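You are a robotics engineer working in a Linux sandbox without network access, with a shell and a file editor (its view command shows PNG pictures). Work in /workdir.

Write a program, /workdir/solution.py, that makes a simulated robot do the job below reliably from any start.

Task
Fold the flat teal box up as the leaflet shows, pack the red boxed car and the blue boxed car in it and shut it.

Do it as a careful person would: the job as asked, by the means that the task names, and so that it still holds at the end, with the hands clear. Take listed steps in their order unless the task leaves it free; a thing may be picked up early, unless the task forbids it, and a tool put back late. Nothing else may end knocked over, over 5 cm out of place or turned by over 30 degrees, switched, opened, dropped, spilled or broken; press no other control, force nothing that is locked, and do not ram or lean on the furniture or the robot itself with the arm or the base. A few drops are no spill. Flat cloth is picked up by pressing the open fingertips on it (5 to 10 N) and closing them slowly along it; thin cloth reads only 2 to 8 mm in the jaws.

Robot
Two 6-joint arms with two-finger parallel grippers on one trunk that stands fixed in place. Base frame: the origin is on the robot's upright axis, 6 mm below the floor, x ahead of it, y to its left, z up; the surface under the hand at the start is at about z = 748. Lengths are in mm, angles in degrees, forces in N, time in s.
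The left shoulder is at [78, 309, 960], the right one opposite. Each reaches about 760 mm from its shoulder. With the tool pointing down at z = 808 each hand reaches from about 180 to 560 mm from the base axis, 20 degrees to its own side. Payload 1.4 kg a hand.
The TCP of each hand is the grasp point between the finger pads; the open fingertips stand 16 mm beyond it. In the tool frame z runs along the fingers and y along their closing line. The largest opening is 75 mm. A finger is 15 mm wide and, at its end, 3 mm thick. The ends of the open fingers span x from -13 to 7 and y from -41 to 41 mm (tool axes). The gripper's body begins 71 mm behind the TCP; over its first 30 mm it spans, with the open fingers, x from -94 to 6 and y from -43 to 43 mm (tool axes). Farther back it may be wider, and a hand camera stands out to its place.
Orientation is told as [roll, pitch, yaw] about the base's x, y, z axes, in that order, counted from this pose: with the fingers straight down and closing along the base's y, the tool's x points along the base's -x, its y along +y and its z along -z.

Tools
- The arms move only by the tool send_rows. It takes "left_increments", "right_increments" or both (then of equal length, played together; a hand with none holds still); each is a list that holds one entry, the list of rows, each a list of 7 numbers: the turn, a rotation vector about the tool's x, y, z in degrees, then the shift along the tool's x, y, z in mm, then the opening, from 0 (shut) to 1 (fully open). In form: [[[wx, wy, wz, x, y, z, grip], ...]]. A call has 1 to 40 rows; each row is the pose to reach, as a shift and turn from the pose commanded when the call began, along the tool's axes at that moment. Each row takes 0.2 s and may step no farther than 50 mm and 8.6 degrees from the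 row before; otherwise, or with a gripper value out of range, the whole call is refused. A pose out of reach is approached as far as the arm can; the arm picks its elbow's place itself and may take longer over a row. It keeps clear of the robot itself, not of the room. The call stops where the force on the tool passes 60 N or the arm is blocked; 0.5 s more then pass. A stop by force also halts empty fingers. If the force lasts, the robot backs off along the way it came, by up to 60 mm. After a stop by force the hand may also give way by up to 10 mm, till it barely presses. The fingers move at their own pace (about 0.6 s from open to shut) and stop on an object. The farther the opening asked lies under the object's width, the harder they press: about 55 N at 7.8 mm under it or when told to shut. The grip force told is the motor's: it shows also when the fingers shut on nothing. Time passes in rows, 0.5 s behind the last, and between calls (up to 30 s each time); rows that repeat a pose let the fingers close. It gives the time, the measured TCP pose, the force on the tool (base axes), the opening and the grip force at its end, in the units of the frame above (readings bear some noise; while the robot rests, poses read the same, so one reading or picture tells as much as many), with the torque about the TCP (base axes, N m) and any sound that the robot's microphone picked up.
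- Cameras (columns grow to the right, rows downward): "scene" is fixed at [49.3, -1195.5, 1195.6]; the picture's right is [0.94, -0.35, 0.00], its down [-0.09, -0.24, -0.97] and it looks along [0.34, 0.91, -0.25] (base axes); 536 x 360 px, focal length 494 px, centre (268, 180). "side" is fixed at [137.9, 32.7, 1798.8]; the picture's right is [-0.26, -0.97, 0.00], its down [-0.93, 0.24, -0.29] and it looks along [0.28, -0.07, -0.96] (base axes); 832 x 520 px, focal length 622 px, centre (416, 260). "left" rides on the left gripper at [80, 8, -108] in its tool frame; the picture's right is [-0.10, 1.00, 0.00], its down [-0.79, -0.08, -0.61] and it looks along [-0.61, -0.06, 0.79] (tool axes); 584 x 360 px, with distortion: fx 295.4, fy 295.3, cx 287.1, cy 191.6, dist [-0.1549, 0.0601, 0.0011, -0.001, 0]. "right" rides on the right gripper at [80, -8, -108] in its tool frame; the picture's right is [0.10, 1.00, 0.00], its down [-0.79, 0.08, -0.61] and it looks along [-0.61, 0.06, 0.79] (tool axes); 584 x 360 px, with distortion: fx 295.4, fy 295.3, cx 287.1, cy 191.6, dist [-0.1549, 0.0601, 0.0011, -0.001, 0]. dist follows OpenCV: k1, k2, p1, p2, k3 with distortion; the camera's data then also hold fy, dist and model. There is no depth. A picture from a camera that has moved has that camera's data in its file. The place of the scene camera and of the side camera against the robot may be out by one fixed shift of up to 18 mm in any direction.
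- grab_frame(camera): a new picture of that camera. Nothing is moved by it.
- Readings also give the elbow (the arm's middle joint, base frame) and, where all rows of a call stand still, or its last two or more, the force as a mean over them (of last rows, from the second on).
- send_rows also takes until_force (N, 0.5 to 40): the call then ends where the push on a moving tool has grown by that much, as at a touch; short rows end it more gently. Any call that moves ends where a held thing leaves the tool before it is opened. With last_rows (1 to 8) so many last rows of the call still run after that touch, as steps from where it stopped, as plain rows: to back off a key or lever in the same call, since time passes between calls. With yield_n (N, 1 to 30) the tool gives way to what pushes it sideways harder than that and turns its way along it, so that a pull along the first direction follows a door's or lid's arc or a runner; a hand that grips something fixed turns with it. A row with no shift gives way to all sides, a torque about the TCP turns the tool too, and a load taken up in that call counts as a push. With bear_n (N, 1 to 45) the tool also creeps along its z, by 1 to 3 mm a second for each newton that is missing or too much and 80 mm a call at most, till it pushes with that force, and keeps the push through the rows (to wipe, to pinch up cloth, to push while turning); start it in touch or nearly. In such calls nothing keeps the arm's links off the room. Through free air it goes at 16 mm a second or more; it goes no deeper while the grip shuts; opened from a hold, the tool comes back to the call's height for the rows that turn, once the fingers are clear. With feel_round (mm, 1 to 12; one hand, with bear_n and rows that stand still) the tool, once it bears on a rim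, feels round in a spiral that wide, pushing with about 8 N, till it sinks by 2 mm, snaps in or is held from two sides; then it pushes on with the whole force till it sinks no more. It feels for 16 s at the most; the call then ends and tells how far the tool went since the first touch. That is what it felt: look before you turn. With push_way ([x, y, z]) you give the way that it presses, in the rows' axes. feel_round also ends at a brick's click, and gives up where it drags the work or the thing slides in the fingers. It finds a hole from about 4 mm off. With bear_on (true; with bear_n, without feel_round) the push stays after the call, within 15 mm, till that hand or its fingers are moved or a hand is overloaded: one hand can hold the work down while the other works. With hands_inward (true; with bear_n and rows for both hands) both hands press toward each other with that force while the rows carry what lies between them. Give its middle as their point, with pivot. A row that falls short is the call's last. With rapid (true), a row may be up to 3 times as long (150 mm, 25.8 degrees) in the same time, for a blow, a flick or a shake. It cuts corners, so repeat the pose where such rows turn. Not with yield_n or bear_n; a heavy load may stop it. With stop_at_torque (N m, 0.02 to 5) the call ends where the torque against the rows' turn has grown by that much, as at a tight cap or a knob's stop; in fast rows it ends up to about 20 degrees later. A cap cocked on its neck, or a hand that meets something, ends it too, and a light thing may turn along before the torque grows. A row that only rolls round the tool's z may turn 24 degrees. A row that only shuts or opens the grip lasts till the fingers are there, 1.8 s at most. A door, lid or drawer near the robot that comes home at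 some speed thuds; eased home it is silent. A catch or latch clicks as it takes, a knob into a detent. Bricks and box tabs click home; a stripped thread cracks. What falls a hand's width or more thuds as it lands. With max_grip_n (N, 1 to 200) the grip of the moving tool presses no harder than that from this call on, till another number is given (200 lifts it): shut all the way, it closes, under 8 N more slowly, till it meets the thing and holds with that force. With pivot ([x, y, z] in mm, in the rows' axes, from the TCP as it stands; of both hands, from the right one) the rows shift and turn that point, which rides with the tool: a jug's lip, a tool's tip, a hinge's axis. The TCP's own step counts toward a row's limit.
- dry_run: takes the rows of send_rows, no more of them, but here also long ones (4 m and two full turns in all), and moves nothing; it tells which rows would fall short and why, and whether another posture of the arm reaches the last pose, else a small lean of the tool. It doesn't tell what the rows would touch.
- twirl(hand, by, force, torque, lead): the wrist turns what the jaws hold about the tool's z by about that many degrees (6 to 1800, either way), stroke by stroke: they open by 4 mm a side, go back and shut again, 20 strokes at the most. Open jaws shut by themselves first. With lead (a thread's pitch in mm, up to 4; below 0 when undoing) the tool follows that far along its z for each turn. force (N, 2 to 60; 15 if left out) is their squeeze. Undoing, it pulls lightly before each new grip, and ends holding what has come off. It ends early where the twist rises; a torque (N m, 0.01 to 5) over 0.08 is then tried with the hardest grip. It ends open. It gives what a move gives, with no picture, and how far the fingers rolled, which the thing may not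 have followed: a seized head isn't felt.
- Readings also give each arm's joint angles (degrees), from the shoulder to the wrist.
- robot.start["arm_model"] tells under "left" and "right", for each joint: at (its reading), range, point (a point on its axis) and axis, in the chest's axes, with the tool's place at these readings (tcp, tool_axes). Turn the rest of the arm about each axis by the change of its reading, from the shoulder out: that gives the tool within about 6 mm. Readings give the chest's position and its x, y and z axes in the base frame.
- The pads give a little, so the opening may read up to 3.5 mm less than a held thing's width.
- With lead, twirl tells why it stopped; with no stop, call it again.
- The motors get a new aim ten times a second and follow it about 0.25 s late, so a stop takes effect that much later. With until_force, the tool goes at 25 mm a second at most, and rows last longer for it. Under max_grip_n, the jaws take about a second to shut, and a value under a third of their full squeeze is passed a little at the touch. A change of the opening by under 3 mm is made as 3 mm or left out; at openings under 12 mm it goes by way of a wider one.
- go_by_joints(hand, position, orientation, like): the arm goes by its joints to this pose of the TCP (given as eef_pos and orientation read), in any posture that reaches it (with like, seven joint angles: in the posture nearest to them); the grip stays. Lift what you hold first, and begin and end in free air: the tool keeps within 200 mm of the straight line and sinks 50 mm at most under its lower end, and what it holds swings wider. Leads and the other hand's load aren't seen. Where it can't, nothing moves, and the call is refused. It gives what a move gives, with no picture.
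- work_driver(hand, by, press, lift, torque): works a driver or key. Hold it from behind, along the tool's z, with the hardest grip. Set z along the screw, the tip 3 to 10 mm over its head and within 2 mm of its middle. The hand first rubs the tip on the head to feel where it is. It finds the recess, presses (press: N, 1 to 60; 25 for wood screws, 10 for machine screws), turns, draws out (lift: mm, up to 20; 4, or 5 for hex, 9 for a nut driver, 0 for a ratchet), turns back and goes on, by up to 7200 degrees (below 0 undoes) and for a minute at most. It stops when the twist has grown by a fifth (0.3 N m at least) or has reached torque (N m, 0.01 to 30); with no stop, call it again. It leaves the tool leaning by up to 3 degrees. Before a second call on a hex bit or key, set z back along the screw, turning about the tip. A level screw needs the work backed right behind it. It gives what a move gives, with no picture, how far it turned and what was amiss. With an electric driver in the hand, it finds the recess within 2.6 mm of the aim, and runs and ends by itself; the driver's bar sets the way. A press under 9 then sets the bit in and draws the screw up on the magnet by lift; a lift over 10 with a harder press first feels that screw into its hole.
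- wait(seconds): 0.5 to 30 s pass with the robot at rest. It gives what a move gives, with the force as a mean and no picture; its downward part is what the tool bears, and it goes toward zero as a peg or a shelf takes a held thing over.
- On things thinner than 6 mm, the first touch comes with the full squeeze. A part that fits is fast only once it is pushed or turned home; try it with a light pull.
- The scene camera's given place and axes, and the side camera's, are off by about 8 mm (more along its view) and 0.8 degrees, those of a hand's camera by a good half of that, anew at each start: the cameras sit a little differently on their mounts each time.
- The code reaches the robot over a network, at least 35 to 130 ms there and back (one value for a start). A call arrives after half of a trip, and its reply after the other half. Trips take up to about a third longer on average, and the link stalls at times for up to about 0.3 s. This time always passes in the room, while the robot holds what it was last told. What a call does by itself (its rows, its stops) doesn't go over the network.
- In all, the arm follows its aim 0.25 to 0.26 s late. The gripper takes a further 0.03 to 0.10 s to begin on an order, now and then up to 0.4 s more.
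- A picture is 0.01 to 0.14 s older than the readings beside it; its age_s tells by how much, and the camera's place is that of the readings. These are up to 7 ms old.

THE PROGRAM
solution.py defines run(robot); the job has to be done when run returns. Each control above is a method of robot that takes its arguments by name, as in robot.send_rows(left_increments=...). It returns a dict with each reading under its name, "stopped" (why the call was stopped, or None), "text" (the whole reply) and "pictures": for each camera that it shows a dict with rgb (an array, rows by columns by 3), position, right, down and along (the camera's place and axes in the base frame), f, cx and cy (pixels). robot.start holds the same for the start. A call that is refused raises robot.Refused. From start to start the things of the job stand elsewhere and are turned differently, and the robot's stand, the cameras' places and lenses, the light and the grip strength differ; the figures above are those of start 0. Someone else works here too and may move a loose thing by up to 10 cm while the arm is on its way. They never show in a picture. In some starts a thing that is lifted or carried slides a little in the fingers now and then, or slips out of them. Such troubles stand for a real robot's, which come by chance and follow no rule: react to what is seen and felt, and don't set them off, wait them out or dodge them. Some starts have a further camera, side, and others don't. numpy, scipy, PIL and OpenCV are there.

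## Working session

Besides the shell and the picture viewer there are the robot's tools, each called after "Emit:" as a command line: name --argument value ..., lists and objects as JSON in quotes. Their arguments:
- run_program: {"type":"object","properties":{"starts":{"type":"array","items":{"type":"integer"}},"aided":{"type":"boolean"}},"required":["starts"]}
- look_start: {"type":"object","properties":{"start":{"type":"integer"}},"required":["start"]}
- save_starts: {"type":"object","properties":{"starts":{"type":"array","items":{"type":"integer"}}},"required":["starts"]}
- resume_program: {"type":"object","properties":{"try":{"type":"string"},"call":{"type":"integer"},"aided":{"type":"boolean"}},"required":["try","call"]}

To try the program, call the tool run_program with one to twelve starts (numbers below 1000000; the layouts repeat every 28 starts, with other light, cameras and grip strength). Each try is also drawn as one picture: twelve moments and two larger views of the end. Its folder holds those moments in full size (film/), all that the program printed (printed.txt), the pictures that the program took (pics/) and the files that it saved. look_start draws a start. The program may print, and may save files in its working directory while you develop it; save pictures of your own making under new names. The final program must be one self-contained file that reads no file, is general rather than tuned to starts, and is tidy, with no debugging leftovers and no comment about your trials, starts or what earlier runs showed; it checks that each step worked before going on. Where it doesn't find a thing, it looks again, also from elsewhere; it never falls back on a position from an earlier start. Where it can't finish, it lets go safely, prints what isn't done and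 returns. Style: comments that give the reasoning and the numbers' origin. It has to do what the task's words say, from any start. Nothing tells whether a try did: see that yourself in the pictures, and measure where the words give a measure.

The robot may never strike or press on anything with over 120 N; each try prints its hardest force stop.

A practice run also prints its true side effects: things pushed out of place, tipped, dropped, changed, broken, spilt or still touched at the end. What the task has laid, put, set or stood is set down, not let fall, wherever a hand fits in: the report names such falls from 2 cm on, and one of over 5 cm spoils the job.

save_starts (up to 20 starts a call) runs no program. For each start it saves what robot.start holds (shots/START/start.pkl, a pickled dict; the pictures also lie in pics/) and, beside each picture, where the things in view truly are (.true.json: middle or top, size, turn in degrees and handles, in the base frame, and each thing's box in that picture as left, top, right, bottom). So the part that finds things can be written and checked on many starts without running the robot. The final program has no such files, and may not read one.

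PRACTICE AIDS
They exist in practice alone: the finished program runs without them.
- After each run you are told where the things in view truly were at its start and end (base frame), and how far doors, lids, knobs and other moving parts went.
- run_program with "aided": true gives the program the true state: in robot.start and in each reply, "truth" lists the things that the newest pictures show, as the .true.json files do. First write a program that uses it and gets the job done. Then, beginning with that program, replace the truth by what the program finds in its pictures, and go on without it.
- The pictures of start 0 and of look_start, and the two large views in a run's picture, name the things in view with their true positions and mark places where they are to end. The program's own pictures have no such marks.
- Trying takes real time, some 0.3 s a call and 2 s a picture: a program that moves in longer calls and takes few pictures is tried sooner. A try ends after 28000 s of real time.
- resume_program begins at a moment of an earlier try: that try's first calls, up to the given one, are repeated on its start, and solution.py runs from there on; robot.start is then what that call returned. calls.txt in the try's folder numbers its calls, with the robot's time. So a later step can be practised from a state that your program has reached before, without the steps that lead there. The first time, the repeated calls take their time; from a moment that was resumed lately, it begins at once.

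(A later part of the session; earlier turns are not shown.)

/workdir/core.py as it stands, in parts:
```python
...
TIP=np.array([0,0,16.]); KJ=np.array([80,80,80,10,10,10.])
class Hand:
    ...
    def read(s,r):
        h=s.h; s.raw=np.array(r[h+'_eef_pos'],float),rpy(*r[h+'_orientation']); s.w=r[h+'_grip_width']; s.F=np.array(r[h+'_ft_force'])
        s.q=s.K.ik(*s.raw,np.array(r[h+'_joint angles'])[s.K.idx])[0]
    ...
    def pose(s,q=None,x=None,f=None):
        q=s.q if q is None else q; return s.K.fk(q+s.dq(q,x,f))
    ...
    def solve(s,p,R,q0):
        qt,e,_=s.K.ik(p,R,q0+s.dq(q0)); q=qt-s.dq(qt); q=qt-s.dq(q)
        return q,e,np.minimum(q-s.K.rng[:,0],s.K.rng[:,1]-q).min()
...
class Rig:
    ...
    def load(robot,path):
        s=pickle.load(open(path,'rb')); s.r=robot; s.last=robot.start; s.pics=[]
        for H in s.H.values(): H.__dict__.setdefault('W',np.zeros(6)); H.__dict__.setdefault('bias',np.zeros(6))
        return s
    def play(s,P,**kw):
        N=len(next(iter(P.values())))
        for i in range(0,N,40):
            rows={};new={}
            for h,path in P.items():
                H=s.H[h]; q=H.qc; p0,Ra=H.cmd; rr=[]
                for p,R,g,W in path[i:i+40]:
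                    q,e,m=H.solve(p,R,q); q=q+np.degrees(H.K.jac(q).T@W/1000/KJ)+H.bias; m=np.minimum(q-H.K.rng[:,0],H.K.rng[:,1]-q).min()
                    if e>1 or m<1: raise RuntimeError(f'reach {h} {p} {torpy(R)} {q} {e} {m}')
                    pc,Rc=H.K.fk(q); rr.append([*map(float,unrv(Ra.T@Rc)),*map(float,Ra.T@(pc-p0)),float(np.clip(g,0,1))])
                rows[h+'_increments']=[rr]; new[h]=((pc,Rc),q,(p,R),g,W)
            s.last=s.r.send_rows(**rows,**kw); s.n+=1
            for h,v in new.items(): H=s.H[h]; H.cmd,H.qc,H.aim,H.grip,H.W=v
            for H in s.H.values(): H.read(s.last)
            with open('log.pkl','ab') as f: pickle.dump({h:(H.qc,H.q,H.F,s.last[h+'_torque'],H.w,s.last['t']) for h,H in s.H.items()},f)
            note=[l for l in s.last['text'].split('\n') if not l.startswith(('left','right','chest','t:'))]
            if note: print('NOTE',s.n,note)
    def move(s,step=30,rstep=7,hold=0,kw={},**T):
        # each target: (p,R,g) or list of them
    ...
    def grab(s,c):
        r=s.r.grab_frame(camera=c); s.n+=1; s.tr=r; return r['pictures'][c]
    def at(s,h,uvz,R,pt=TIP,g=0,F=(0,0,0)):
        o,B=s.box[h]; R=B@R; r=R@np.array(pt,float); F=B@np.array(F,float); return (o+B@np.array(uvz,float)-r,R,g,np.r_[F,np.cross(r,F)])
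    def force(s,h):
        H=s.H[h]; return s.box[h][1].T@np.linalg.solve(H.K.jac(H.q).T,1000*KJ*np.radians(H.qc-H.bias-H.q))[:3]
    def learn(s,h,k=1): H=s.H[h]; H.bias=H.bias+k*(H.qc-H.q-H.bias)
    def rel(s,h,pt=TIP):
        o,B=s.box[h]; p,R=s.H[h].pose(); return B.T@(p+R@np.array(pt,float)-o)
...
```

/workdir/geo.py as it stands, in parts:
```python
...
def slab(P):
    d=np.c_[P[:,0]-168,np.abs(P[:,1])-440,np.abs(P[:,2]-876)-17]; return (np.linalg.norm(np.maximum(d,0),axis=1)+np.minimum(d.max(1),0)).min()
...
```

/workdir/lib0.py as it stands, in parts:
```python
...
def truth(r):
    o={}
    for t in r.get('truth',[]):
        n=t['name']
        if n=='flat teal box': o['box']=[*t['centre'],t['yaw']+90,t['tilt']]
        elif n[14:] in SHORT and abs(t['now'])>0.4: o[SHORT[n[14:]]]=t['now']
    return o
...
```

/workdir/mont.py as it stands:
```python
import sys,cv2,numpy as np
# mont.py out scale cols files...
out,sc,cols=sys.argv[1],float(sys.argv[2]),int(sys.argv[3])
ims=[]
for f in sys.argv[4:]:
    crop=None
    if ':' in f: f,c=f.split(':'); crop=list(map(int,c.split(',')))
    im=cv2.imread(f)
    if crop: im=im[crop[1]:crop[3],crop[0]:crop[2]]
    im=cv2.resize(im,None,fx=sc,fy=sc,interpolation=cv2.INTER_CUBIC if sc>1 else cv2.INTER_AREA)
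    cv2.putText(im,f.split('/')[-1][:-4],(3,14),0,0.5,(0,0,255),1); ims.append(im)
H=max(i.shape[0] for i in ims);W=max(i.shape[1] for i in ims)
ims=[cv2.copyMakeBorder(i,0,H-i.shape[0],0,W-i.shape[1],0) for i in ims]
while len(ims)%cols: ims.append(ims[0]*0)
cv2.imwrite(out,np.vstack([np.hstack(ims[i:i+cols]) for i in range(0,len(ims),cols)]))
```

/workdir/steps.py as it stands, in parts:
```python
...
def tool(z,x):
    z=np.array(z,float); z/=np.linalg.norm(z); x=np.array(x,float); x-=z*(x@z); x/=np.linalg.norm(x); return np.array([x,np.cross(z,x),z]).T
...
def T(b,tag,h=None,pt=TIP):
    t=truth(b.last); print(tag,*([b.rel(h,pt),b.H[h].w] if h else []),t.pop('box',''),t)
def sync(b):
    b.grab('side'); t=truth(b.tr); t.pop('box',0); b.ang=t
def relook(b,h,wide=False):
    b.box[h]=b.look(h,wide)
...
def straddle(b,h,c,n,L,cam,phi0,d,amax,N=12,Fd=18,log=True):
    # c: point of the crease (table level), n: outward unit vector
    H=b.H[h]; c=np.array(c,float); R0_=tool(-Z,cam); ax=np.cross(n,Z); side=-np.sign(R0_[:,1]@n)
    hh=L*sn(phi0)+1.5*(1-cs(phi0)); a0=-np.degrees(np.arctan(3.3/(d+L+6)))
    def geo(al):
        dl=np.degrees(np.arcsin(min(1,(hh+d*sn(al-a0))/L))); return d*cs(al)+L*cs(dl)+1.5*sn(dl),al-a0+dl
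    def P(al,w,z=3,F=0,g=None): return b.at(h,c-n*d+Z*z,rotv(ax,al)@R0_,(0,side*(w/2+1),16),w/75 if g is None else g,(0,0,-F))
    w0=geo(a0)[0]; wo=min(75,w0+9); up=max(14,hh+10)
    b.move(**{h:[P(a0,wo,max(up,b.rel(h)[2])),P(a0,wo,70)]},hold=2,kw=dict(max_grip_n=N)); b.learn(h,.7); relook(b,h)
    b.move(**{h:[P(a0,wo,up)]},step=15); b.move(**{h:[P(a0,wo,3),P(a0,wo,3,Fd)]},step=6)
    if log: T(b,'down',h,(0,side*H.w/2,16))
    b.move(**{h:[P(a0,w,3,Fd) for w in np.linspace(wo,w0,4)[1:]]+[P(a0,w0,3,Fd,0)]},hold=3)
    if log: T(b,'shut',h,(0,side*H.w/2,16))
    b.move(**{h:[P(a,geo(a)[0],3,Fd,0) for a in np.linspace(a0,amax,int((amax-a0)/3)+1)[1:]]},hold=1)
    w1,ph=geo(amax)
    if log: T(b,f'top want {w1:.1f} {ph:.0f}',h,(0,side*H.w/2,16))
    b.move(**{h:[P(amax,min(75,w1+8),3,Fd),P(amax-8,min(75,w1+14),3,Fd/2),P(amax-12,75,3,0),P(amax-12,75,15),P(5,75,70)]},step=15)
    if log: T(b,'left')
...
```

Emit:
run_program --starts '[27]' --aided true

```text
start 27: the program ran to its end; ended at 244 s after 126 calls; force stops 0; side effects: none; picture: runs/015_start27/film.png
truly, at the start (base frame, mm): flat teal box middle [352.0, 36.0, 745.0], turned -109.0 degrees; boxed car middle [465.0, 217.0, 758.0], turned -138.0 degrees; flat teal box inside top [353.0, 35.0, 746.0], turned -109.0 degrees; boxed car middle [365.0, -216.0, 758.0], turned 68.0 degrees; square mast middle [379.0, 407.0, 825.0], turned -92.0 degrees; flat teal box right side middle [319.0, -57.0, 745.0], turned to 0.0 degrees (shut 90.0, open 0.0); start tree base middle [381.0, 577.0, 763.0], turned -92.0 degrees; knurled top nut middle [234.0, 529.0, 754.0], turned 178.0 degrees; white lamp pod middle [234.0, 619.0, 755.0], turned -92.0 degrees; flat teal box right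 back ear middle [404.0, -86.0, 745.0], turned to 0.0 degrees (shut 90.0, open 0.0); block battery middle [241.0, 453.0, 754.0], turned -92.0 degrees; flat teal box right front ear middle [232.0, -26.0, 745.0], turned to -0.0 degrees (shut 90.0, open 0.0); flat teal box back wall middle [437.0, 6.0, 745.0], turned to -0.0 degrees (shut 90.0, open 0.0); flat teal box front wall middle [266.0, 66.0, 745.0], turned to -0.0 degrees (shut 90.0, open 0.0); battery cover middle [238.0, 373.0, 756.0], turned -92.0 degrees; flat teal box right lid wing middle [492.0, -106.0, 745.0], turned to 0.0 degrees (shut 90.0, open 0.0)
truly, at the end (base frame, mm): flat teal box middle [395.0, 76.0, 745.0], turned -128.0 degrees; boxed car middle [489.0, 254.0, 758.0], turned -129.0 degrees; flat teal box inside top [397.0, 75.0, 746.0], turned -128.0 degrees; boxed car middle [365.0, -216.0, 758.0], turned 68.0 degrees; flat teal box left side middle [454.0, 151.0, 756.0], turned to 29.6 degrees (shut 90.0, open 0.0); flat teal box left front ear middle [381.0, 208.0, 756.0], turned to 0.1 degrees (shut 90.0, open 0.0); flat teal box left back ear middle [525.0, 95.0, 756.0], turned to 0.8 degrees (shut 90.0, open 0.0); flat teal box front wall middle [324.0, 132.0, 745.0], turned to 0.2 degrees (shut 90.0, open 0.0); flat teal box back wall middle [467.0, 20.0, 745.0], turned to -0.1 degrees (shut 90.0, open 0.0); flat teal box wall top middle [304.0, 147.0, 745.0], turned to -0.1 degrees (shut 90.0, open 0.0); flat teal box inner wall middle [285.0, 162.0, 745.0], turned to -0.0 degrees (shut 90.0, open 0.0); flat teal box left lid wing middle [590.0, 34.0, 745.0], turned to 1.3 degrees (shut 90.0, open 0.0); flat teal box right side middle [336.0, 0.0, 755.0], turned to 26.8 degrees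 (shut 90.0, open 0.0); flat teal box lid middle [534.0, -33.0, 745.0], turned to 0.2 degrees (shut 90.0, open 0.0); flat teal box right front ear middle [263.0, 58.0, 754.0], turned to -0.2 degrees (shut 90.0, open 0.0); flat teal box right back ear middle [407.0, -55.0, 755.0], turned to -0.1 degrees (shut 90.0, open 0.0)
truly, parts that move: flat teal box right side turns from 90 (shut) to 0 (open) degrees: 0 at the start, 0 to 55.8 on the way, 26.8 at the end; flat teal box right back ear turns from 90 (shut) to 0 (open) degrees: 0 at the start, -0.1 to 0 on the way, -0.1 at the end; flat teal box right front ear turns from 90 (shut) to 0 (open) degrees: -0 at the start, -0.2 to -0 on the way, -0.2 at the end; flat teal box back wall turns from 90 (shut) to 0 (open) degrees: -0 at the start, -0.1 to 0.1 on the way, -0.1 at the end; flat teal box front wall turns from 90 (shut) to 0 (open) degrees: -0 at the start, -0 to 0.6 on the way, 0.2 at the end; flat teal box right lid wing turns from 90 (shut) to 0 (open) degrees: 0 at the start, 0 to 0 on the way, 0 at the end; flat teal box left front ear turns from 90 (shut) to 0 (open) degrees: -0 at the start, -0 to 0.3 on the way, 0.1 at the end; flat teal box left side turns from 90 (shut) to 0 (open) degrees: 0 at the start, 0 to 59.5 on the way, 29.6 at the end
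18.4  -0.2  -0. ] [  0.6 -80.5   4.8] 28.9 [403.0, 93.0, 745.0, -35.0, 0] {'RS': 52.7}
NOTE 91 ['stopped in row 5 (left hand): the held thing left the tool; the commanded pose is now the measured one']
left [411.0, 106.0, 745.0, -38.0, 0] {'RS': 27.0, 'FW': 0.6, 'LS': 1.0, 'LBE': 1.2}
saved RS call 92
look left 112 117 d [-9.1 13.   0.1] [ 0.3  0.6 -1.8]
down [ 2.2 60.2 -1.3] 68.6 [411.0, 106.0, 745.0, -38.0, 0] {'LS': 1.0, 'LBE': 1.2, 'FW': 0.6, 'LW': 1.4, 'RS': 27.0}
shut [ 2.2 61.4 -1.3] 62.9 [411.0, 108.0, 745.0, -38.0, 0] {'LS': 1.0, 'LBE': 1.2, 'FW': 0.5, 'LW': 1.4, 'RS': 27.0}
top want 58.0 34 [ 3.2 59.1  0.6] 59.1 [411.0, 108.0, 745.0, -38.0, 0] {'LS': 36.8, 'LBE': 1.2, 'FW': 0.5, 'RS': 27.0, 'LW': 1.4}
left [411.0, 107.0, 745.0, -38.0, 0] {'LS': 13.8, 'LBE': 1.2, 'FW': 0.5, 'LW': 1.4, 'RS': 27.0}
look left 137 138 d [-1.7  2.1 -0.3] [-0.   0.1 -0. ]
down [ 3.3 56.9 -0.9] 73.5 [411.0, 107.0, 745.0, -38.0, 0] {'LS': 13.7, 'LBE': 1.2, 'FW': 0.5, 'LW': 1.4, 'RS': 27.0}
shut [ 3.7 59.  -1. ] 63.4 [413.0, 110.0, 745.0, -38.0, 0] {'LS': 13.8, 'LBE': 1.1, 'FW': 0.5, 'RS': 27.0, 'LW': 1.4}
top want 57.2 63 [ 8.1 63.8  1.4] 38.1 [404.0, 95.0, 745.0, -38.0, 0] {'LS': 47.6, 'LBE': 1.1, 'RS': 26.9, 'LW': 1.4}
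left [402.0, 91.0, 745.0, -37.0, 0] {'LS': 26.6, 'LBE': 1.1, 'LW': 1.4, 'RS': 26.9}
look left 131 136 d [  2.6 -20.3  -0.6] [-0.  -0.3  1.1]
down [ 0.5 63.3 -0.7] 65.1 [402.0, 91.0, 745.0, -37.0, 0] {'LS': 26.6, 'LBE': 1.1, 'LW': 1.4, 'RS': 26.9}
shut [ 0.6 66.5 -0.2] 52.4 [403.0, 93.0, 745.0, -37.0, 0] {'LS': 26.8, 'LBE': 1.1, 'RS': 26.8, 'LW': 1.4}
top want 50.9 59 [ 1.7 66.3  0.9] 46.0 [403.0, 93.0, 745.0, -37.0, 0] {'LS': 59.5, 'LBE': 1.1, 'RS': 26.8, 'LW': 1.4}
left [402.0, 90.0, 745.0, -37.0, 0] {'LS': 29.1, 'LBE': 1.1, 'LW': 1.4, 'RS': 26.8}
look left 133 137 d [1.3 1.  0.9] [-0.1  0.3 -0.1]
down [ 1.3 70.8 -0.5] 53.7 [402.0, 90.0, 745.0, -37.0, 0] {'LS': 29.1, 'LBE': 1.1, 'LW': 1.4, 'RS': 26.8}
shut [ 2.6 78.3  3.3] 29.9 [401.0, 88.0, 745.0, -37.0, 0] {'LS': 38.4, 'LBE': 1.1, 'LW': 1.3, 'RS': 26.8}
over [18.1 -0.5 -0.1] [ 3.4 77.1  5.6] 28.5 [401.0, 88.0, 745.0, -37.0, 0] {'LS': 55.8, 'LBE': 1.1, 'RS': 26.8, 'LW': 1.3}
NOTE 124 ['stopped in row 6 (left hand): the held thing left the tool; the commanded pose is now the measured one']
NOTE 125 ['stopped in row 5 (left hand): the held thing left the tool; the commanded pose is now the measured one']
left [395.0, 76.0, 745.0, -38.0, 0] {'LS': 29.6, 'LBE': 0.8, 'LW': 1.3, 'RS': 26.8}
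saved LS call 126
```

```bash
cd /workdir && head -42 runs/015_start27/printed.txt | cut -c1-170
```

```text
[352.   36.  743.5]
cal [ 2.4  4.5  2.7 12.1  8.  15.7] box [310.6 -10.3 804.4] -31.5 [10.1 -5.9 -6.2 10.   0.5 -1.3] [ -3.5 -12.   -3.   20.8  -5.8   8.8] [ 9.2  0.4 -9. ] [17.1 14.5  8.8]
saved cal call 31
 drag [16.7 12.9 -0. ]
 drag [-2.7  2.4  0. ]
look left 121 121 d [-13.5 -13.5   2.3] [-0.3 -0.   3. ]
 drag [14.7  0.2 -0. ]
 drag [ 3.3 -0.2 -0. ]
look left 119 119 d [-2.  -4.2 -0.1] [-0.2  0.  -0.7]
 drag [ 6.2  0.3 -0. ]
 drag [ 5.5  0.4 -0. ]
 drag [5.3 0.4 0. ]
look left 125 125 d [-0.3 -2.1 -0. ] [ 0.1 -0.2 -0.2]
 drag [ 5.9  0.7 -0. ]
 drag [ 4.9  0.5 -0. ]
 drag [ 3.3  0.3 -0. ]
look left 119 119 d [-1.1 -2.2  0.2] [-0.1  0.  -0.6]
dragged [393.0, 82.0, 745.0, -33.0, 0] {}
saved placed call 58
look left 157 160 d [7.8 1.4 1.3] [-0.3  1.  -0.2]
down [ -1.5 -65.5  -2.2] 68.1 [393.0, 82.0, 745.0, -33.0, 0] {}
shut [ -1.3 -65.   -2. ] 58.0 [392.0, 81.0, 745.0, -33.0, 0] {'RS': 0.5}
top want 58.0 34 [ -0.3 -63.6  -2.5] 55.4 [392.0, 81.0, 745.0, -33.0, 0] {'RS': 33.2}
left [393.0, 82.0, 745.0, -33.0, 0] {'RS': 11.1}
look left 150 152 d [-2.3 -1.4 -0.1] [-0.   0.1 -0.2]
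down [ -2.8 -56.9  -2.1] 73.7 [393.0, 82.0, 745.0, -33.0, 0] {'RS': 11.1}
shut [ -2.4 -57.5  -2.1] 64.6 [392.0, 80.0, 745.0, -33.0, 0] {'RS': 11.1}
top want 58.2 60 [  0.3 -58.9  -2.3] 49.6 [397.0, 86.0, 745.0, -35.0, 0] {'RS': 50.8}
left [399.0, 89.0, 745.0, -35.0, 0] {'RS': 26.3}
look left 145 146 d [ 2.6 10.4 -0.2] [ 0.1 -0.4 -2. ]
down [ -0.8 -64.9  -1.8] 64.9 [399.0, 89.0, 745.0, -35.0, 0] {'RS': 26.3}
shut [ -0.7 -64.7  -1.6] 52.0 [399.0, 89.0, 745.0, -35.0, 0] {'RS': 26.5}
top want 51.1 59 [  0.2 -66.6  -2.2] 42.6 [401.0, 91.0, 745.0, -36.0, 0] {'RS': 55.8}
left [402.0, 92.0, 745.0, -36.0, 0] {'RS': 26.9}
look left 149 151 d [ 0.6  4.8 -1.1] [ 0.   0.  -0.1]
down [ -0.5 -72.7  -0.2] 53.7 [402.0, 92.0, 745.0, -36.0, 0] {'RS': 26.9}
shut [  0.  -80.8   2.6] 31.4 [403.0, 93.0, 745.0, -35.0, 0] {'RS': 34.7}
over [-18.4  -0.2  -0. ] [  0.6 -80.5   4.8] 28.9 [403.0, 93.0, 745.0, -35.0, 0] {'RS': 52.7}
NOTE 91 ['stopped in row 5 (left hand): the held thing left the tool; the commanded pose is now the measured one']
left [411.0, 106.0, 745.0, -38.0, 0] {'RS': 27.0, 'FW': 0.6, 'LS': 1.0, 'LBE': 1.2}
saved RS call 92
look left 112 117 d [-9.1 13.   0.1] [ 0.3  0.6 -1.8]
```

```bash
cd /workdir && ls runs/015_start27/pics/*.png | head -14 | tr '\n' ' '; python3 mont.py v/a.png 0.55 4 $(ls runs/015_start27/pics/*.png | head -13)
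```

```text
runs/015_start27/pics/000_left.png runs/015_start27/pics/000_right.png runs/015_start27/pics/000_scene.png runs/015_start27/pics/000_side.png runs/015_start27/pics/003_left.png runs/015_start27/pics/006_left.png runs/015_start27/pics/008_left.png runs/015_start27/pics/011_left.png runs/015_start27/pics/013_left.png runs/015_start27/pics/015_left.png runs/015_start27/pics/018_left.png runs/015_start27/pics/022_right.png runs/015_start27/pics/024_right.png runs/015_start27/pics/027_right.png 
```

View /workdir/v/a.png

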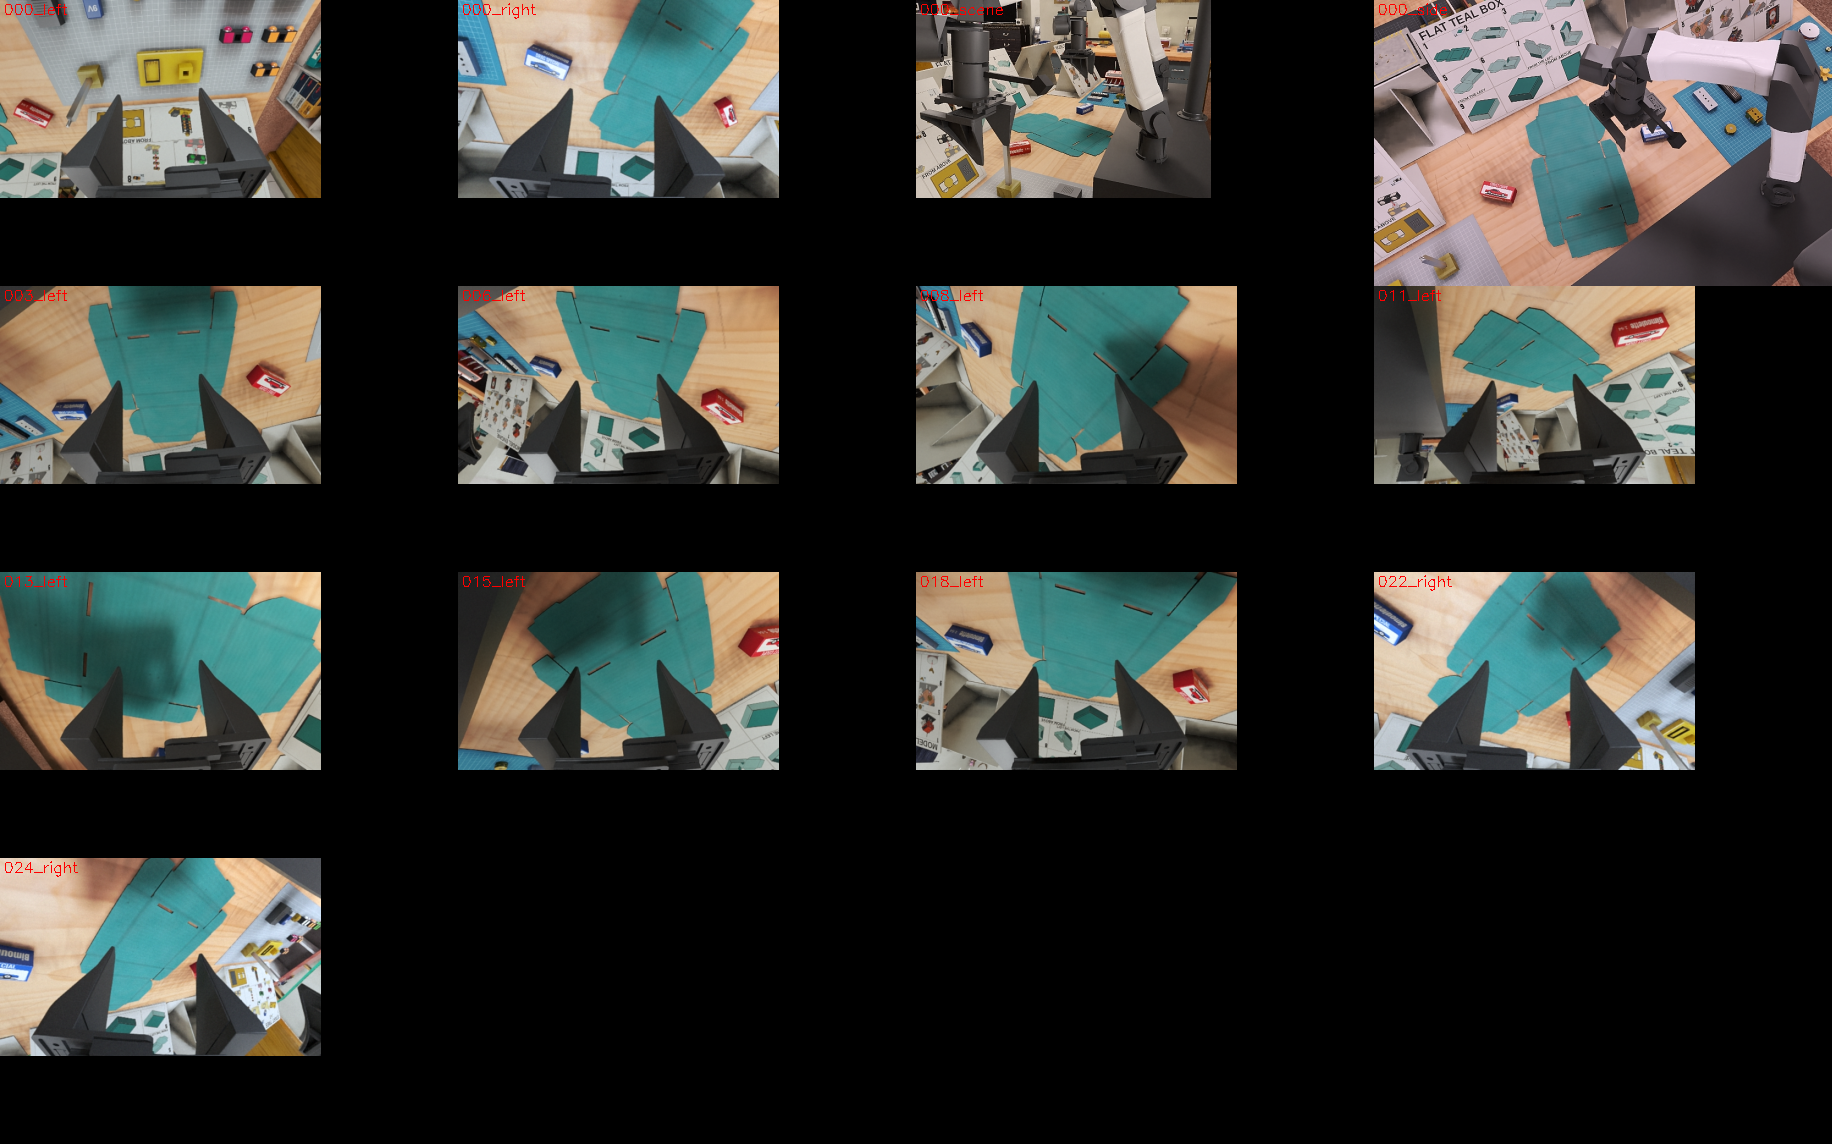

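```bash
cd /workdir && python3 - <<'E'
s=open('/workdir/core.py').read()
s=s.replace("""            for H in s.H.values(): H.read(s.last)
""","""            for H in s.H.values(): H.read(s.last)
            if 'commanded pose is now the measured' in s.last['text']:
                for h in P: H=s.H[h]; H.cmd=H.raw; H.qc=H.q.copy(); H.aim=H.pose(); H.W=np.zeros(6)
                print('STOP',s.n,s.last['stopped']); s.move(**{h:path[-1] for h,path in P.items()},step=12); return
""")
s=s.replace("""    def force(s,h):
        H=s.H[h]; return s.box[h][1].T@np.linalg.solve(H.K.jac(H.q).T,1000*KJ*np.radians(H.qc-H.bias-H.q))[:3]""","""    def force(s,h,pt=TIP):
        H=s.H[h]; J=H.K.jac(H.q); r=H.pose()[1]@np.array(pt,float); Jp=(J[:3]+np.cross(J[3:].T,r).T)/1000; w=1/np.array([.4,.4,.4,.1,.08,.08])
        return s.box[h][1].T@np.linalg.lstsq(Jp.T*w[:,None],w*KJ*np.radians(H.qc-H.bias-H.q),rcond=None)[0]""")
open('/workdir/core.py','w').write(s)
E
cat > solution.py <<'E'
import sys; sys.path.insert(0,'/workdir')
from steps import *
def run(robot):
    b=Rig.load(robot,'/workdir/runs/013_start6/state_near.pkl'); sync(b)
    b.move(right=(np.array([300,-280,950.]),rpy(0,-10,20),1))
    c,n=(0,-76.5,0),-V
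    straddle(b,'left',c,n,43.5,-U,0,16,24,log=False); sync(b); print(b.ang)
    straddle(b,'left',c,n,43.5,-U,b.ang.get('RS',0),16,26,N=8,log=False); sync(b); print(b.ang)
    relook(b,'left'); RH=tool((0,-.6,-1),-U)
    b.move(left=b.at('left',(0,30,50),RH)); b.move(left=[b.at('left',(0,30,3),RH),b.at('left',(0,30,3),RH,F=(0,0,-18))],step=12)
    def P(a,F=(0,0,0),r=35):
        tilt=np.interp(a,[30,120,170],[40,30,15]); return b.at('right',tip(a,r),tool((0,sn(tilt),-cs(tilt)),-U),F=F)
    def tip(a,r=35): return np.array([0,-76.5,1.5])+r*np.array([0,-cs(a),sn(a)])-3.5*np.array([0,sn(a),cs(a)])
    b.move(right=b.at('right',(0,-140,70),tool((0,.8,-1),-U),g=1),hold=2); b.learn('right'); relook(b,'right')
    b.move(right=b.at('right',(0,-140,8),tool((0,.8,-1),-U)),step=12); cur=12; b.move(right=P(cur),step=6); f=4
    for top,wait in((60,0),(90,0),(90,0),(90,15),(110,0),(130,0),(150,0),(170,0)):
        nv=lambda a:np.array([0,sn(a),cs(a)]); s0=truth(b.last).get('RS',0)
        b.move(right=[P(a,nv(a)*f*np.clip((a-s0)/(top-s0),0,1)) for a in np.linspace(cur,top,int((top-cur)/6)+2)[1:]],hold=1)
        for k in range(4):
            e=(tip(top)-b.rel('right'))@nv(top)
            if e<1.5: break
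            f+=min(2,.3*e); b.move(right=P(top,nv(top)*f),hold=1)
        if wait: b.last=robot.wait(seconds=wait)
        pk=truth(b.last).get('RS'); F=b.force('right'); x=b.rel('right')
        cur=max(12,.6*top-25); b.move(right=[P(a,nv(a)*f*np.clip((a-cur-20)/(top-cur-20),0,1)) for a in np.linspace(top,cur,int((top-cur)/6)+2)[1:]],hold=2)
        t=truth(b.last); print(top,'peak',pk,'tip',x,'F',F,'Fn %.1f ff %.1f'%(F@nv(top),f),'set',t.get('RS'),t['box'])
    b.last=robot.wait(seconds=30); print(truth(b.last)); b.grab('scene')
E
```

```text
(no output)
```

Emit:
resume_program --try "013_start6" --call 68 --aided true

```text
start 6: the program crashed; ended at 134 s after 2 calls; force stops 0; side effects: none; picture: runs/016_start6/film.png
truly, at the start (base frame, mm): flat teal box middle [438.0, -33.0, 737.0], turned -83.0 degrees; boxed car middle [379.0, 178.0, 750.0], turned -63.0 degrees; flat teal box inside top [440.0, -33.0, 738.0], turned -83.0 degrees; boxed car middle [303.0, -311.0, 751.0], turned -69.0 degrees; carburetor middle [279.0, -494.0, 747.0], turned -96.0 degrees; block battery middle [338.0, 425.0, 745.0], turned -96.0 degrees; knurled top nut middle [337.0, 501.0, 746.0], turned 174.0 degrees; battery cover middle [329.0, 346.0, 747.0], turned -96.0 degrees; crank pulley middle [293.0, -415.0, 744.0], turned -96.0 degrees; square mast middle [473.0, 370.0, 815.0], turned -96.0 degrees; white lamp pod middle [344.0, 591.0, 747.0], turned -96.0 degrees; finned valve cover middle [388.0, -506.0, 745.0], turned -96.0 degrees; intake manifold middle [402.0, -427.0, 746.0], turned -96.0 degrees; start tree base middle [487.0, 539.0, 754.0], turned -96.0 degrees; model engine leaflet middle [551.0, -656.0, 868.0], turned -96.0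 degrees
truly, at the end (base frame, mm): flat teal box middle [358.0, -5.0, 737.0], turned -90.0 degrees; boxed car middle [379.0, 178.0, 750.0], turned -63.0 degrees; flat teal box inside top [360.0, -5.0, 738.0], turned -90.0 degrees; boxed car middle [303.0, -311.0, 751.0], turned -69.0 degrees; battery cover middle [329.0, 346.0, 747.0], turned -96.0 degrees; square mast middle [473.0, 370.0, 815.0], turned -96.0 degrees; crank pulley middle [293.0, -415.0, 744.0], turned -96.0 degrees; block battery middle [338.0, 425.0, 745.0], turned -96.0 degrees; flat teal box right front ear middle [266.0, -103.0, 737.0], turned to 0.0 degrees (shut 90.0, open 0.0); intake manifold middle [402.0, -427.0, 746.0], turned -96.0 degrees; flat teal box right side middle [359.0, -104.0, 737.0], turned to 0.0 degrees (shut 90.0, open 0.0); flat teal box left front ear middle [266.0, 93.0, 737.0], turned to 0.0 degrees (shut 90.0, open 0.0); flat teal box left side middle [358.0, 93.0, 737.0], turned to 0.0 degrees (shut 90.0, open 0.0); carburetor middle [279.0, -494.0, 747.0], turned -96.0 degrees; knurled top nut middle [337.0, 501.0, 746.0], turned 174.0 degrees; flat teal box right back ear middle [449.0, -103.0, 737.0], turned to 0.1 degrees (shut 90.0, open 0.0)
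truly, parts that move: flat teal box front wall turns from 90 (shut) to 0 (open) degrees: 0 at the start, 0 to 0 on the way, 0 at the end; flat teal box left side turns from 90 (shut) to 0 (open) degrees: 0 at the start, 0 to 0 on the way, 0 at the end; flat teal box back wall turns from 90 (shut) to 0 (open) degrees: -0 at the start, -0 to -0 on the way, -0 at the end; flat teal box right side turns from 90 (shut) to 0 (open) degrees: 0 at the start, 0 to 0 on the way, 0 at the end; flat teal box wall top turns from 90 (shut) to 0 (open) degrees: 0 at the start, 0 to 0 on the way, 0 at the end; flat teal box left front ear turns from 90 (shut) to 0 (open) degrees: 0 at the start, 0 to 0 on the way, 0 at the end; flat teal box right front ear turns from 90 (shut) to 0 (open) degrees: 0 at the start, 0 to 0 on the way, 0 at the end; flat teal box inner wall turns from 90 (shut) to 0 (open) degrees: 0 at the start, 0 to 0 on the way, 0 at the end
Traceback (most recent call last):
  File "solution.py", line 7, in run
    straddle(b,'left',c,n,43.5,-U,0,16,24,log=False); sync(b); print(b.ang)
    ~~~~~~~~^^^^^^^^^^^^^^^^^^^^^^^^^^^^^^^^^^^^^^^^
  File "/workdir/steps.py", line 34, in straddle
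    b.move(**{h:[P(a0,wo,max(up,b.rel(h)[2])),P(a0,wo,70)]},hold=2,kw=dict(max_grip_n=N)); b.learn(h,.7); relook(b,h)
    ~~~~~~^^^^^^^^^^^^^^^^^^^^^^^^^^^^^^^^^^^^^^^^^^^^^^^^^^^^^^^^^^^^^^^^^^^^^^^^^^^^^^^
  File "/workdir/core.py", line 80, in move
    s.play(P,**kw)
    ~~~~~~^^^^^^^^
  File "/workdir/core.py", line 57, in play
    if e>1 or m<1: raise RuntimeError(f'reach {h} {p} {torpy(R)} {q} {e} {m}')
                   ^^^^^^^^^^^^^^^^^^^^^^^^^^^^^^^^^^^^^^^^^^^^^^^^^^^^^^^^^^^
RuntimeError: reach left [361.9 -17.4 947.2] [ 2.2 -3.3 -3.4] [43.9 49.8 39.7 93.8 92.3 33.9] 0.005764411171313245 -5.786050197837355
```

```bash
cd /workdir && sed -i 's/up=max(14,hh+10)$/up=max(14,hh+10); top=min(100,max(70,b.rel(h)[2]))/; s/P(a0,wo,max(up,b.rel(h)\[2\]))/P(a0,wo,top)/' steps.py && grep -n "top" steps.py | head -3 | cut -c1-120
```

```text
33:    w0=geo(a0)[0]; wo=min(75,w0+9); up=max(14,hh+10); top=min(100,max(70,b.rel(h)[2]))
34:    b.move(**{h:[P(a0,wo,top),P(a0,wo,70)]},hold=2,kw=dict(max_grip_n=N)); b.learn(h,.7); relook(b,h)
41:    if log: T(b,f'top want {w1:.1f} {ph:.0f}',h,(0,side*H.w/2,16))
```

Emit:
resume_program --try "013_start6" --call 68 --aided true

```text
start 6: the program crashed; ended at 134 s after 2 calls; force stops 0; side effects: none; picture: runs/017_start6/film.png
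truly, at the start (base frame, mm): flat teal box middle [438.0, -33.0, 737.0], turned -83.0 degrees; boxed car middle [379.0, 178.0, 750.0], turned -63.0 degrees; flat teal box inside top [440.0, -33.0, 738.0], turned -83.0 degrees; boxed car middle [303.0, -311.0, 751.0], turned -69.0 degrees; carburetor middle [279.0, -494.0, 747.0], turned -96.0 degrees; block battery middle [338.0, 425.0, 745.0], turned -96.0 degrees; knurled top nut middle [337.0, 501.0, 746.0], turned 174.0 degrees; battery cover middle [329.0, 346.0, 747.0], turned -96.0 degrees; crank pulley middle [293.0, -415.0, 744.0], turned -96.0 degrees; square mast middle [473.0, 370.0, 815.0], turned -96.0 degrees; white lamp pod middle [344.0, 591.0, 747.0], turned -96.0 degrees; finned valve cover middle [388.0, -506.0, 745.0], turned -96.0 degrees; intake manifold middle [402.0, -427.0, 746.0], turned -96.0 degrees; start tree base middle [487.0, 539.0, 754.0], turned -96.0 degrees; model engine leaflet middle [551.0, -656.0, 868.0], turned -96.0 degrees
truly, at the end (base frame, mm): flat teal box middle [358.0, -5.0, 737.0], turned -90.0 degrees; boxed car middle [379.0, 178.0, 750.0], turned -63.0 degrees; flat teal box inside top [360.0, -5.0, 738.0], turned -90.0 degrees; boxed car middle [303.0, -311.0, 751.0], turned -69.0 degrees; battery cover middle [329.0, 346.0, 747.0], turned -96.0 degrees; square mast middle [473.0, 370.0, 815.0], turned -96.0 degrees; crank pulley middle [293.0, -415.0, 744.0], turned -96.0 degrees; block battery middle [338.0, 425.0, 745.0], turned -96.0 degrees; flat teal box right front ear middle [266.0, -103.0, 737.0], turned to 0.0 degrees (shut 90.0, open 0.0); intake manifold middle [402.0, -427.0, 746.0], turned -96.0 degrees; flat teal box right side middle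 [359.0, -104.0, 737.0], turned to 0.0 degrees (shut 90.0, open 0.0); flat teal box left front ear middle [266.0, 93.0, 737.0], turned to 0.0 degrees (shut 90.0, open 0.0); flat teal box left side middle [358.0, 93.0, 737.0], turned to 0.0 degrees (shut 90.0, open 0.0); carburetor middle [279.0, -494.0, 747.0], turned -96.0 degrees; knurled top nut middle [337.0, 501.0, 746.0], turned 174.0 degrees; flat teal box right back ear middle [449.0, -103.0, 737.0], turned to 0.1 degrees (shut 90.0, open 0.0)
truly, parts that move: flat teal box front wall turns from 90 (shut) to 0 (open) degrees: 0 at the start, 0 to 0 on the way, 0 at the end; flat teal box left side turns from 90 (shut) to 0 (open) degrees: 0 at the start, 0 to 0 on the way, 0 at the end; flat teal box back wall turns from 90 (shut) to 0 (open) degrees: -0 at the start, -0 to -0 on the way, -0 at the end; flat teal box right side turns from 90 (shut) to 0 (open) degrees: 0 at the start, 0 to 0 on the way, 0 at the end; flat teal box wall top turns from 90 (shut) to 0 (open) degrees: 0 at the start, 0 to 0 on the way, 0 at the end; flat teal box left front ear turns from 90 (shut) to 0 (open) degrees: 0 at the start, 0 to 0 on the way, 0 at the end; flat teal box right front ear turns from 90 (shut) to 0 (open) degrees: 0 at the start, 0 to 0 on the way, 0 at the end; flat teal box inner wall turns from 90 (shut) to 0 (open) degrees: 0 at the start, 0 to 0 on the way, 0 at the end
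Traceback (most recent call last):
  File "solution.py", line 7, in run
    straddle(b,'left',c,n,43.5,-U,0,16,24,log=False); sync(b); print(b.ang)
    ~~~~~~~~^^^^^^^^^^^^^^^^^^^^^^^^^^^^^^^^^^^^^^^^
  File "/workdir/steps.py", line 34, in straddle
    b.move(**{h:[P(a0,wo,top),P(a0,wo,70)]},hold=2,kw=dict(max_grip_n=N)); b.learn(h,.7); relook(b,h)
    ~~~~~~^^^^^^^^^^^^^^^^^^^^^^^^^^^^^^^^^^^^^^^^^^^^^^^^^^^^^^^^^^^^^^^
  File "/workdir/core.py", line 80, in move
    s.play(P,**kw)
    ~~~~~~^^^^^^^^
  File "/workdir/core.py", line 57, in play
    if e>1 or m<1: raise RuntimeError(f'reach {h} {p} {torpy(R)} {q} {e} {m}')
                   ^^^^^^^^^^^^^^^^^^^^^^^^^^^^^^^^^^^^^^^^^^^^^^^^^^^^^^^^^^^
RuntimeError: reach left [371.2 -78.1 855.7] [ 2.8 -1.  -1.4] [47.4 76.1 10.2 99.  91.1 39.6] 8.856345343796828 -11.038506870586232
```

```bash
cd /workdir && python3 - <<'E'
s=open('solution.py').read()
s=s.replace("    b.move(right=(np.array([300,-280,950.]),rpy(0,-10,20),1))\n","").replace("straddle(b,'left'","straddle(b,'right'").replace("0,16,24,log","0,16,22,log").replace("16,26,N=8","16,22,N=8")
s=s.replace("    relook(b,'left'); RH","    b.move(right=b.at('right',(0,-140,70),tool((0,.8,-1),-U),g=1)); RH")
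open('solution.py','w').write(s)
E
cat > dry.py <<'E'
# offline run of solution.py on a perfect arm: reach and shelf clearance only
import sys,os; sys.path.insert(0,'/workdir'); os.makedirs('/tmp/dry',exist_ok=True); os.chdir('/tmp/dry')
import core,geo,numpy as np,builtins,traceback
from core import *
worst={}
def play(s,P,**kw):
    for k in range(len(next(iter(P.values())))):
        for h,path in P.items():
            H=s.H[h]; p,R,g,W=path[k]; q,e,m=H.solve(p,R,H.qc); q0=q; q=q+np.degrees(H.K.jac(q).T@W/1000/KJ); m=np.minimum(q-H.K.rng[:,0],H.K.rng[:,1]-q).min()
            H.qc=H.q=q0; H.aim=(p,R); H.grip=g; H.W=W; H.w=75*g
            d=geo.slab(np.concatenate(geo.arm(h,q0,75*g))) if k%2==0 else 99
            if e>1 or m<3 or d<10:
                ln=tuple(f.lineno for f in traceback.extract_stack() if f.filename.endswith(('solution.py','steps.py')))
                if ln not in worst: worst[ln]=1; sys.stdout.write(f'{ln} {h} p{p.round()} q{q.round()} e{e:.0f} m{m:.0f} slab{d:.0f}\n')
Rig.play=play; Rig.look=lambda s,h,wide=False:s.box[h]; Rig.grab=lambda s,c:setattr(s,'tr',s.last); Rig.save=lambda s,n:0
class R:
    start={'truth':[{'name':'flat teal box','centre':[0,0,0],'yaw':0,'tilt':0}],'text':''}
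    def wait(s,**k): return s.start
builtins.print=lambda *a,**k:0
import solution; solution.run(R()); sys.stdout.write('dry done\n')
E
python3 dry.py 2>&1 | tail
```

```text
dry done
```

Emit:
resume_program --try "013_start6" --call 68 --aided true

```text
start 6: the program ran to its end; ended at 293 s after 52 calls; force stops 0; side effects: car box is still touched; picture: runs/018_start6/film.png
truly, at the start (base frame, mm): flat teal box middle [438.0, -33.0, 737.0], turned -83.0 degrees; boxed car middle [379.0, 178.0, 750.0], turned -63.0 degrees; flat teal box inside top [440.0, -33.0, 738.0], turned -83.0 degrees; boxed car middle [303.0, -311.0, 751.0], turned -69.0 degrees; carburetor middle [279.0, -494.0, 747.0], turned -96.0 degrees; block battery middle [338.0, 425.0, 745.0], turned -96.0 degrees; knurled top nut middle [337.0, 501.0, 746.0], turned 174.0 degrees; battery cover middle [329.0, 346.0, 747.0], turned -96.0 degrees; crank pulley middle [293.0, -415.0, 744.0], turned -96.0 degrees; square mast middle [473.0, 370.0, 815.0], turned -96.0 degrees; white lamp pod middle [344.0, 591.0, 747.0], turned -96.0 degrees; finned valve cover middle [388.0, -506.0, 745.0], turned -96.0 degrees; intake manifold middle [402.0, -427.0, 746.0], turned -96.0 degrees; start tree base middle [487.0, 539.0, 754.0], turned -96.0 degrees; model engine leaflet middle [551.0, -656.0, 868.0], turned -96.0 degrees
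truly, at the end (base frame, mm): flat teal box middle [359.0, -10.0, 737.0], turned -90.0 degrees; boxed car middle [379.0, 178.0, 750.0], turned -63.0 degrees; flat teal box inside top [361.0, -10.0, 738.0], turned -90.0 degrees; boxed car middle [303.0, -311.0, 751.0], turned -69.0 degrees; flat teal box right side middle [360.0, -86.0, 758.0], turned to 92.5 degrees (shut 90.0, open 0.0); flat teal box left side middle [359.0, 88.0, 737.0], turned to 0.0 degrees (shut 90.0, open 0.0); flat teal box right front ear middle [273.0, -104.0, 759.0], turned to -39.8 degrees (shut 90.0, open 0.0); flat teal box right back ear middle [444.0, -101.0, 759.0], turned to -39.8 degrees (shut 90.0, open 0.0); flat teal box back wall middle [450.0, -10.0, 737.0], turned to 0.0 degrees (shut 90.0, open 0.0); flat teal box left back ear middle [449.0, 88.0, 737.0], turned to 0.0 degrees (shut 90.0, open 0.0); flat teal box front wall middle [269.0, -11.0, 737.0], turned to 0.0 degrees (shut 90.0, open 0.0); flat teal box left front ear middle [266.0, 87.0, 737.0], turned to 0.1 degrees (shut 90.0, open 0.0); flat teal box wall top middle [244.0, -11.0, 737.0], turned to -0.0 degrees (shut 90.0, open 0.0); flat teal box inner wall middle [219.0, -11.0, 737.0], turned to -0.0 degrees (shut 90.0, open 0.0); flat teal box lid middle [536.0, -9.0, 737.0], turned to -0.0 degrees (shut 90.0, open 0.0); flat teal box left lid wing middle [538.0, 79.0, 737.0], turned to 0.0 degrees (shut 90.0, open 0.0)
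truly, parts that move: flat teal box front wall turns from 90 (shut) to 0 (open) degrees: 0 at the start, 0 to 0.1 on the way, 0 at the end; flat teal box left side turns from 90 (shut) to 0 (open) degrees: 0 at the start, 0 to 0 on the way, 0 at the end; flat teal box back wall turns from 90 (shut) to 0 (open) degrees: -0 at the start, -0 to -0 on the way, 0 at the end; flat teal box right side turns from 90 (shut) to 0 (open) degrees: 0 at the start, 0 to 160.5 on the way, 92.5 at the end; flat teal box wall top turns from 90 (shut) to 0 (open) degrees: 0 at the start, 0 to 0 on the way, -0 at the end; flat teal box left front ear turns from 90 (shut) to 0 (open) degrees: 0 at the start, 0 to 0.1 on the way, 0.1 at the end; flat teal box right front ear turns from 90 (shut) to 0 (open) degrees: 0 at the start, -77.7 to 0 on the way, -39.8 at the end; flat teal box inner wall turns from 90 (shut) to 0 (open) degrees: 0 at the start, 0 to 0 on the way, -0 at the end
look right 153 154 d [-0.4 -0.3 -0.5] [-0.4  0.1 -0.1]
{'RS': 10.4}
look right 142 143 d [ 0.4 -3.1  0.5] [0.  0.  0.1]
{'RS': 16.1}
look right 187 212 d [ 1.7 -0.9 -0.9] [ 0.2  0.1 -0. ]
60 peak 67.6 tip [ -2.9 -92.7  35.2] F [0.5 4.2 1.2] Fn 4.2 ff 5.8 set 32.1 [359.0, -11.0, 737.0, 0.0, 0]
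90 peak 90.7 tip [ -0.9 -77.4  33.7] F [-0.   3.4  2. ] Fn 3.4 ff 5.8 set 45.1 [359.0, -11.0, 737.0, 0.0, 0]
90 peak 92.7 tip [ -2.8 -76.3  33.8] F [0.5 3.2 1.9] Fn 3.2 ff 5.8 set 48.4 [359.0, -11.0, 737.0, 0.0, 0]
90 peak 93.5 tip [ -3.5 -75.9  33.3] F [0.4 2.6 2.3] Fn 2.6 ff 5.8 set 54.4 [359.0, -10.0, 737.0, 0.0, 0]
110 peak 113.8 tip [ -1.9 -63.1  34.5] F [ 0.3  3.1 -0.4] Fn 3.1 ff 5.8 set 59.7 [359.0, -10.0, 737.0, 0.0, 0]
130 peak 128.4 tip [ -2.6 -56.9  27.2] F [ 0.2  3.3 -2.2] Fn 3.9 ff 5.8 set 66.9 [359.0, -10.0, 737.0, 0.0, 0]
150 peak 141.5 tip [ -3.6 -52.3  21.4] F [ 0.4  5.3 -8.7] Fn 10.2 ff 9.1 set 81.6 [359.0, -10.0, 737.0, 0.0, 0]
170 peak 160.5 tip [ -0.1 -44.   12.9] F [  0.    3.  -16.3] Fn 16.6 ff 15.4 set 92.5 [359.0, -10.0, 737.0, 0.0, 0]
{'box': [359.0, -10.0, 737.0, 0.0, 0], 'RS': 92.5, 'RFE': -39.8, 'RBE': -39.8}
```

```bash
cd /workdir && python3 - <<'E'
s=open('solution.py').read()
s=s.replace("((60,0),(90,0),(90,0),(90,15),(110,0),(130,0),(150,0),(170,0))","((90,0),(90,1),(90,1),(90,2),(90,4),(90,8),(120,0),(120,2),(120,4))")
s=s.replace("        if wait: b.last=robot.wait(seconds=wait)\n","        for k in range(wait): b.last=robot.wait(seconds=30); b.R.read(b.last)\n")
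s=s.replace("cur=max(12,.6*top-25)","cur=max(12,.6*top-20)").replace("    b.last=robot.wait(seconds=30); print(truth(b.last)); b.grab('scene')","    for k in range(3): b.last=robot.wait(seconds=30); print(truth(b.last))")
s=s.replace("f=4\n","f=3\n").replace("print(top,","print(b.last['t'],top,")
open('solution.py','w').write(s)
E
```

```text
(no output)
```

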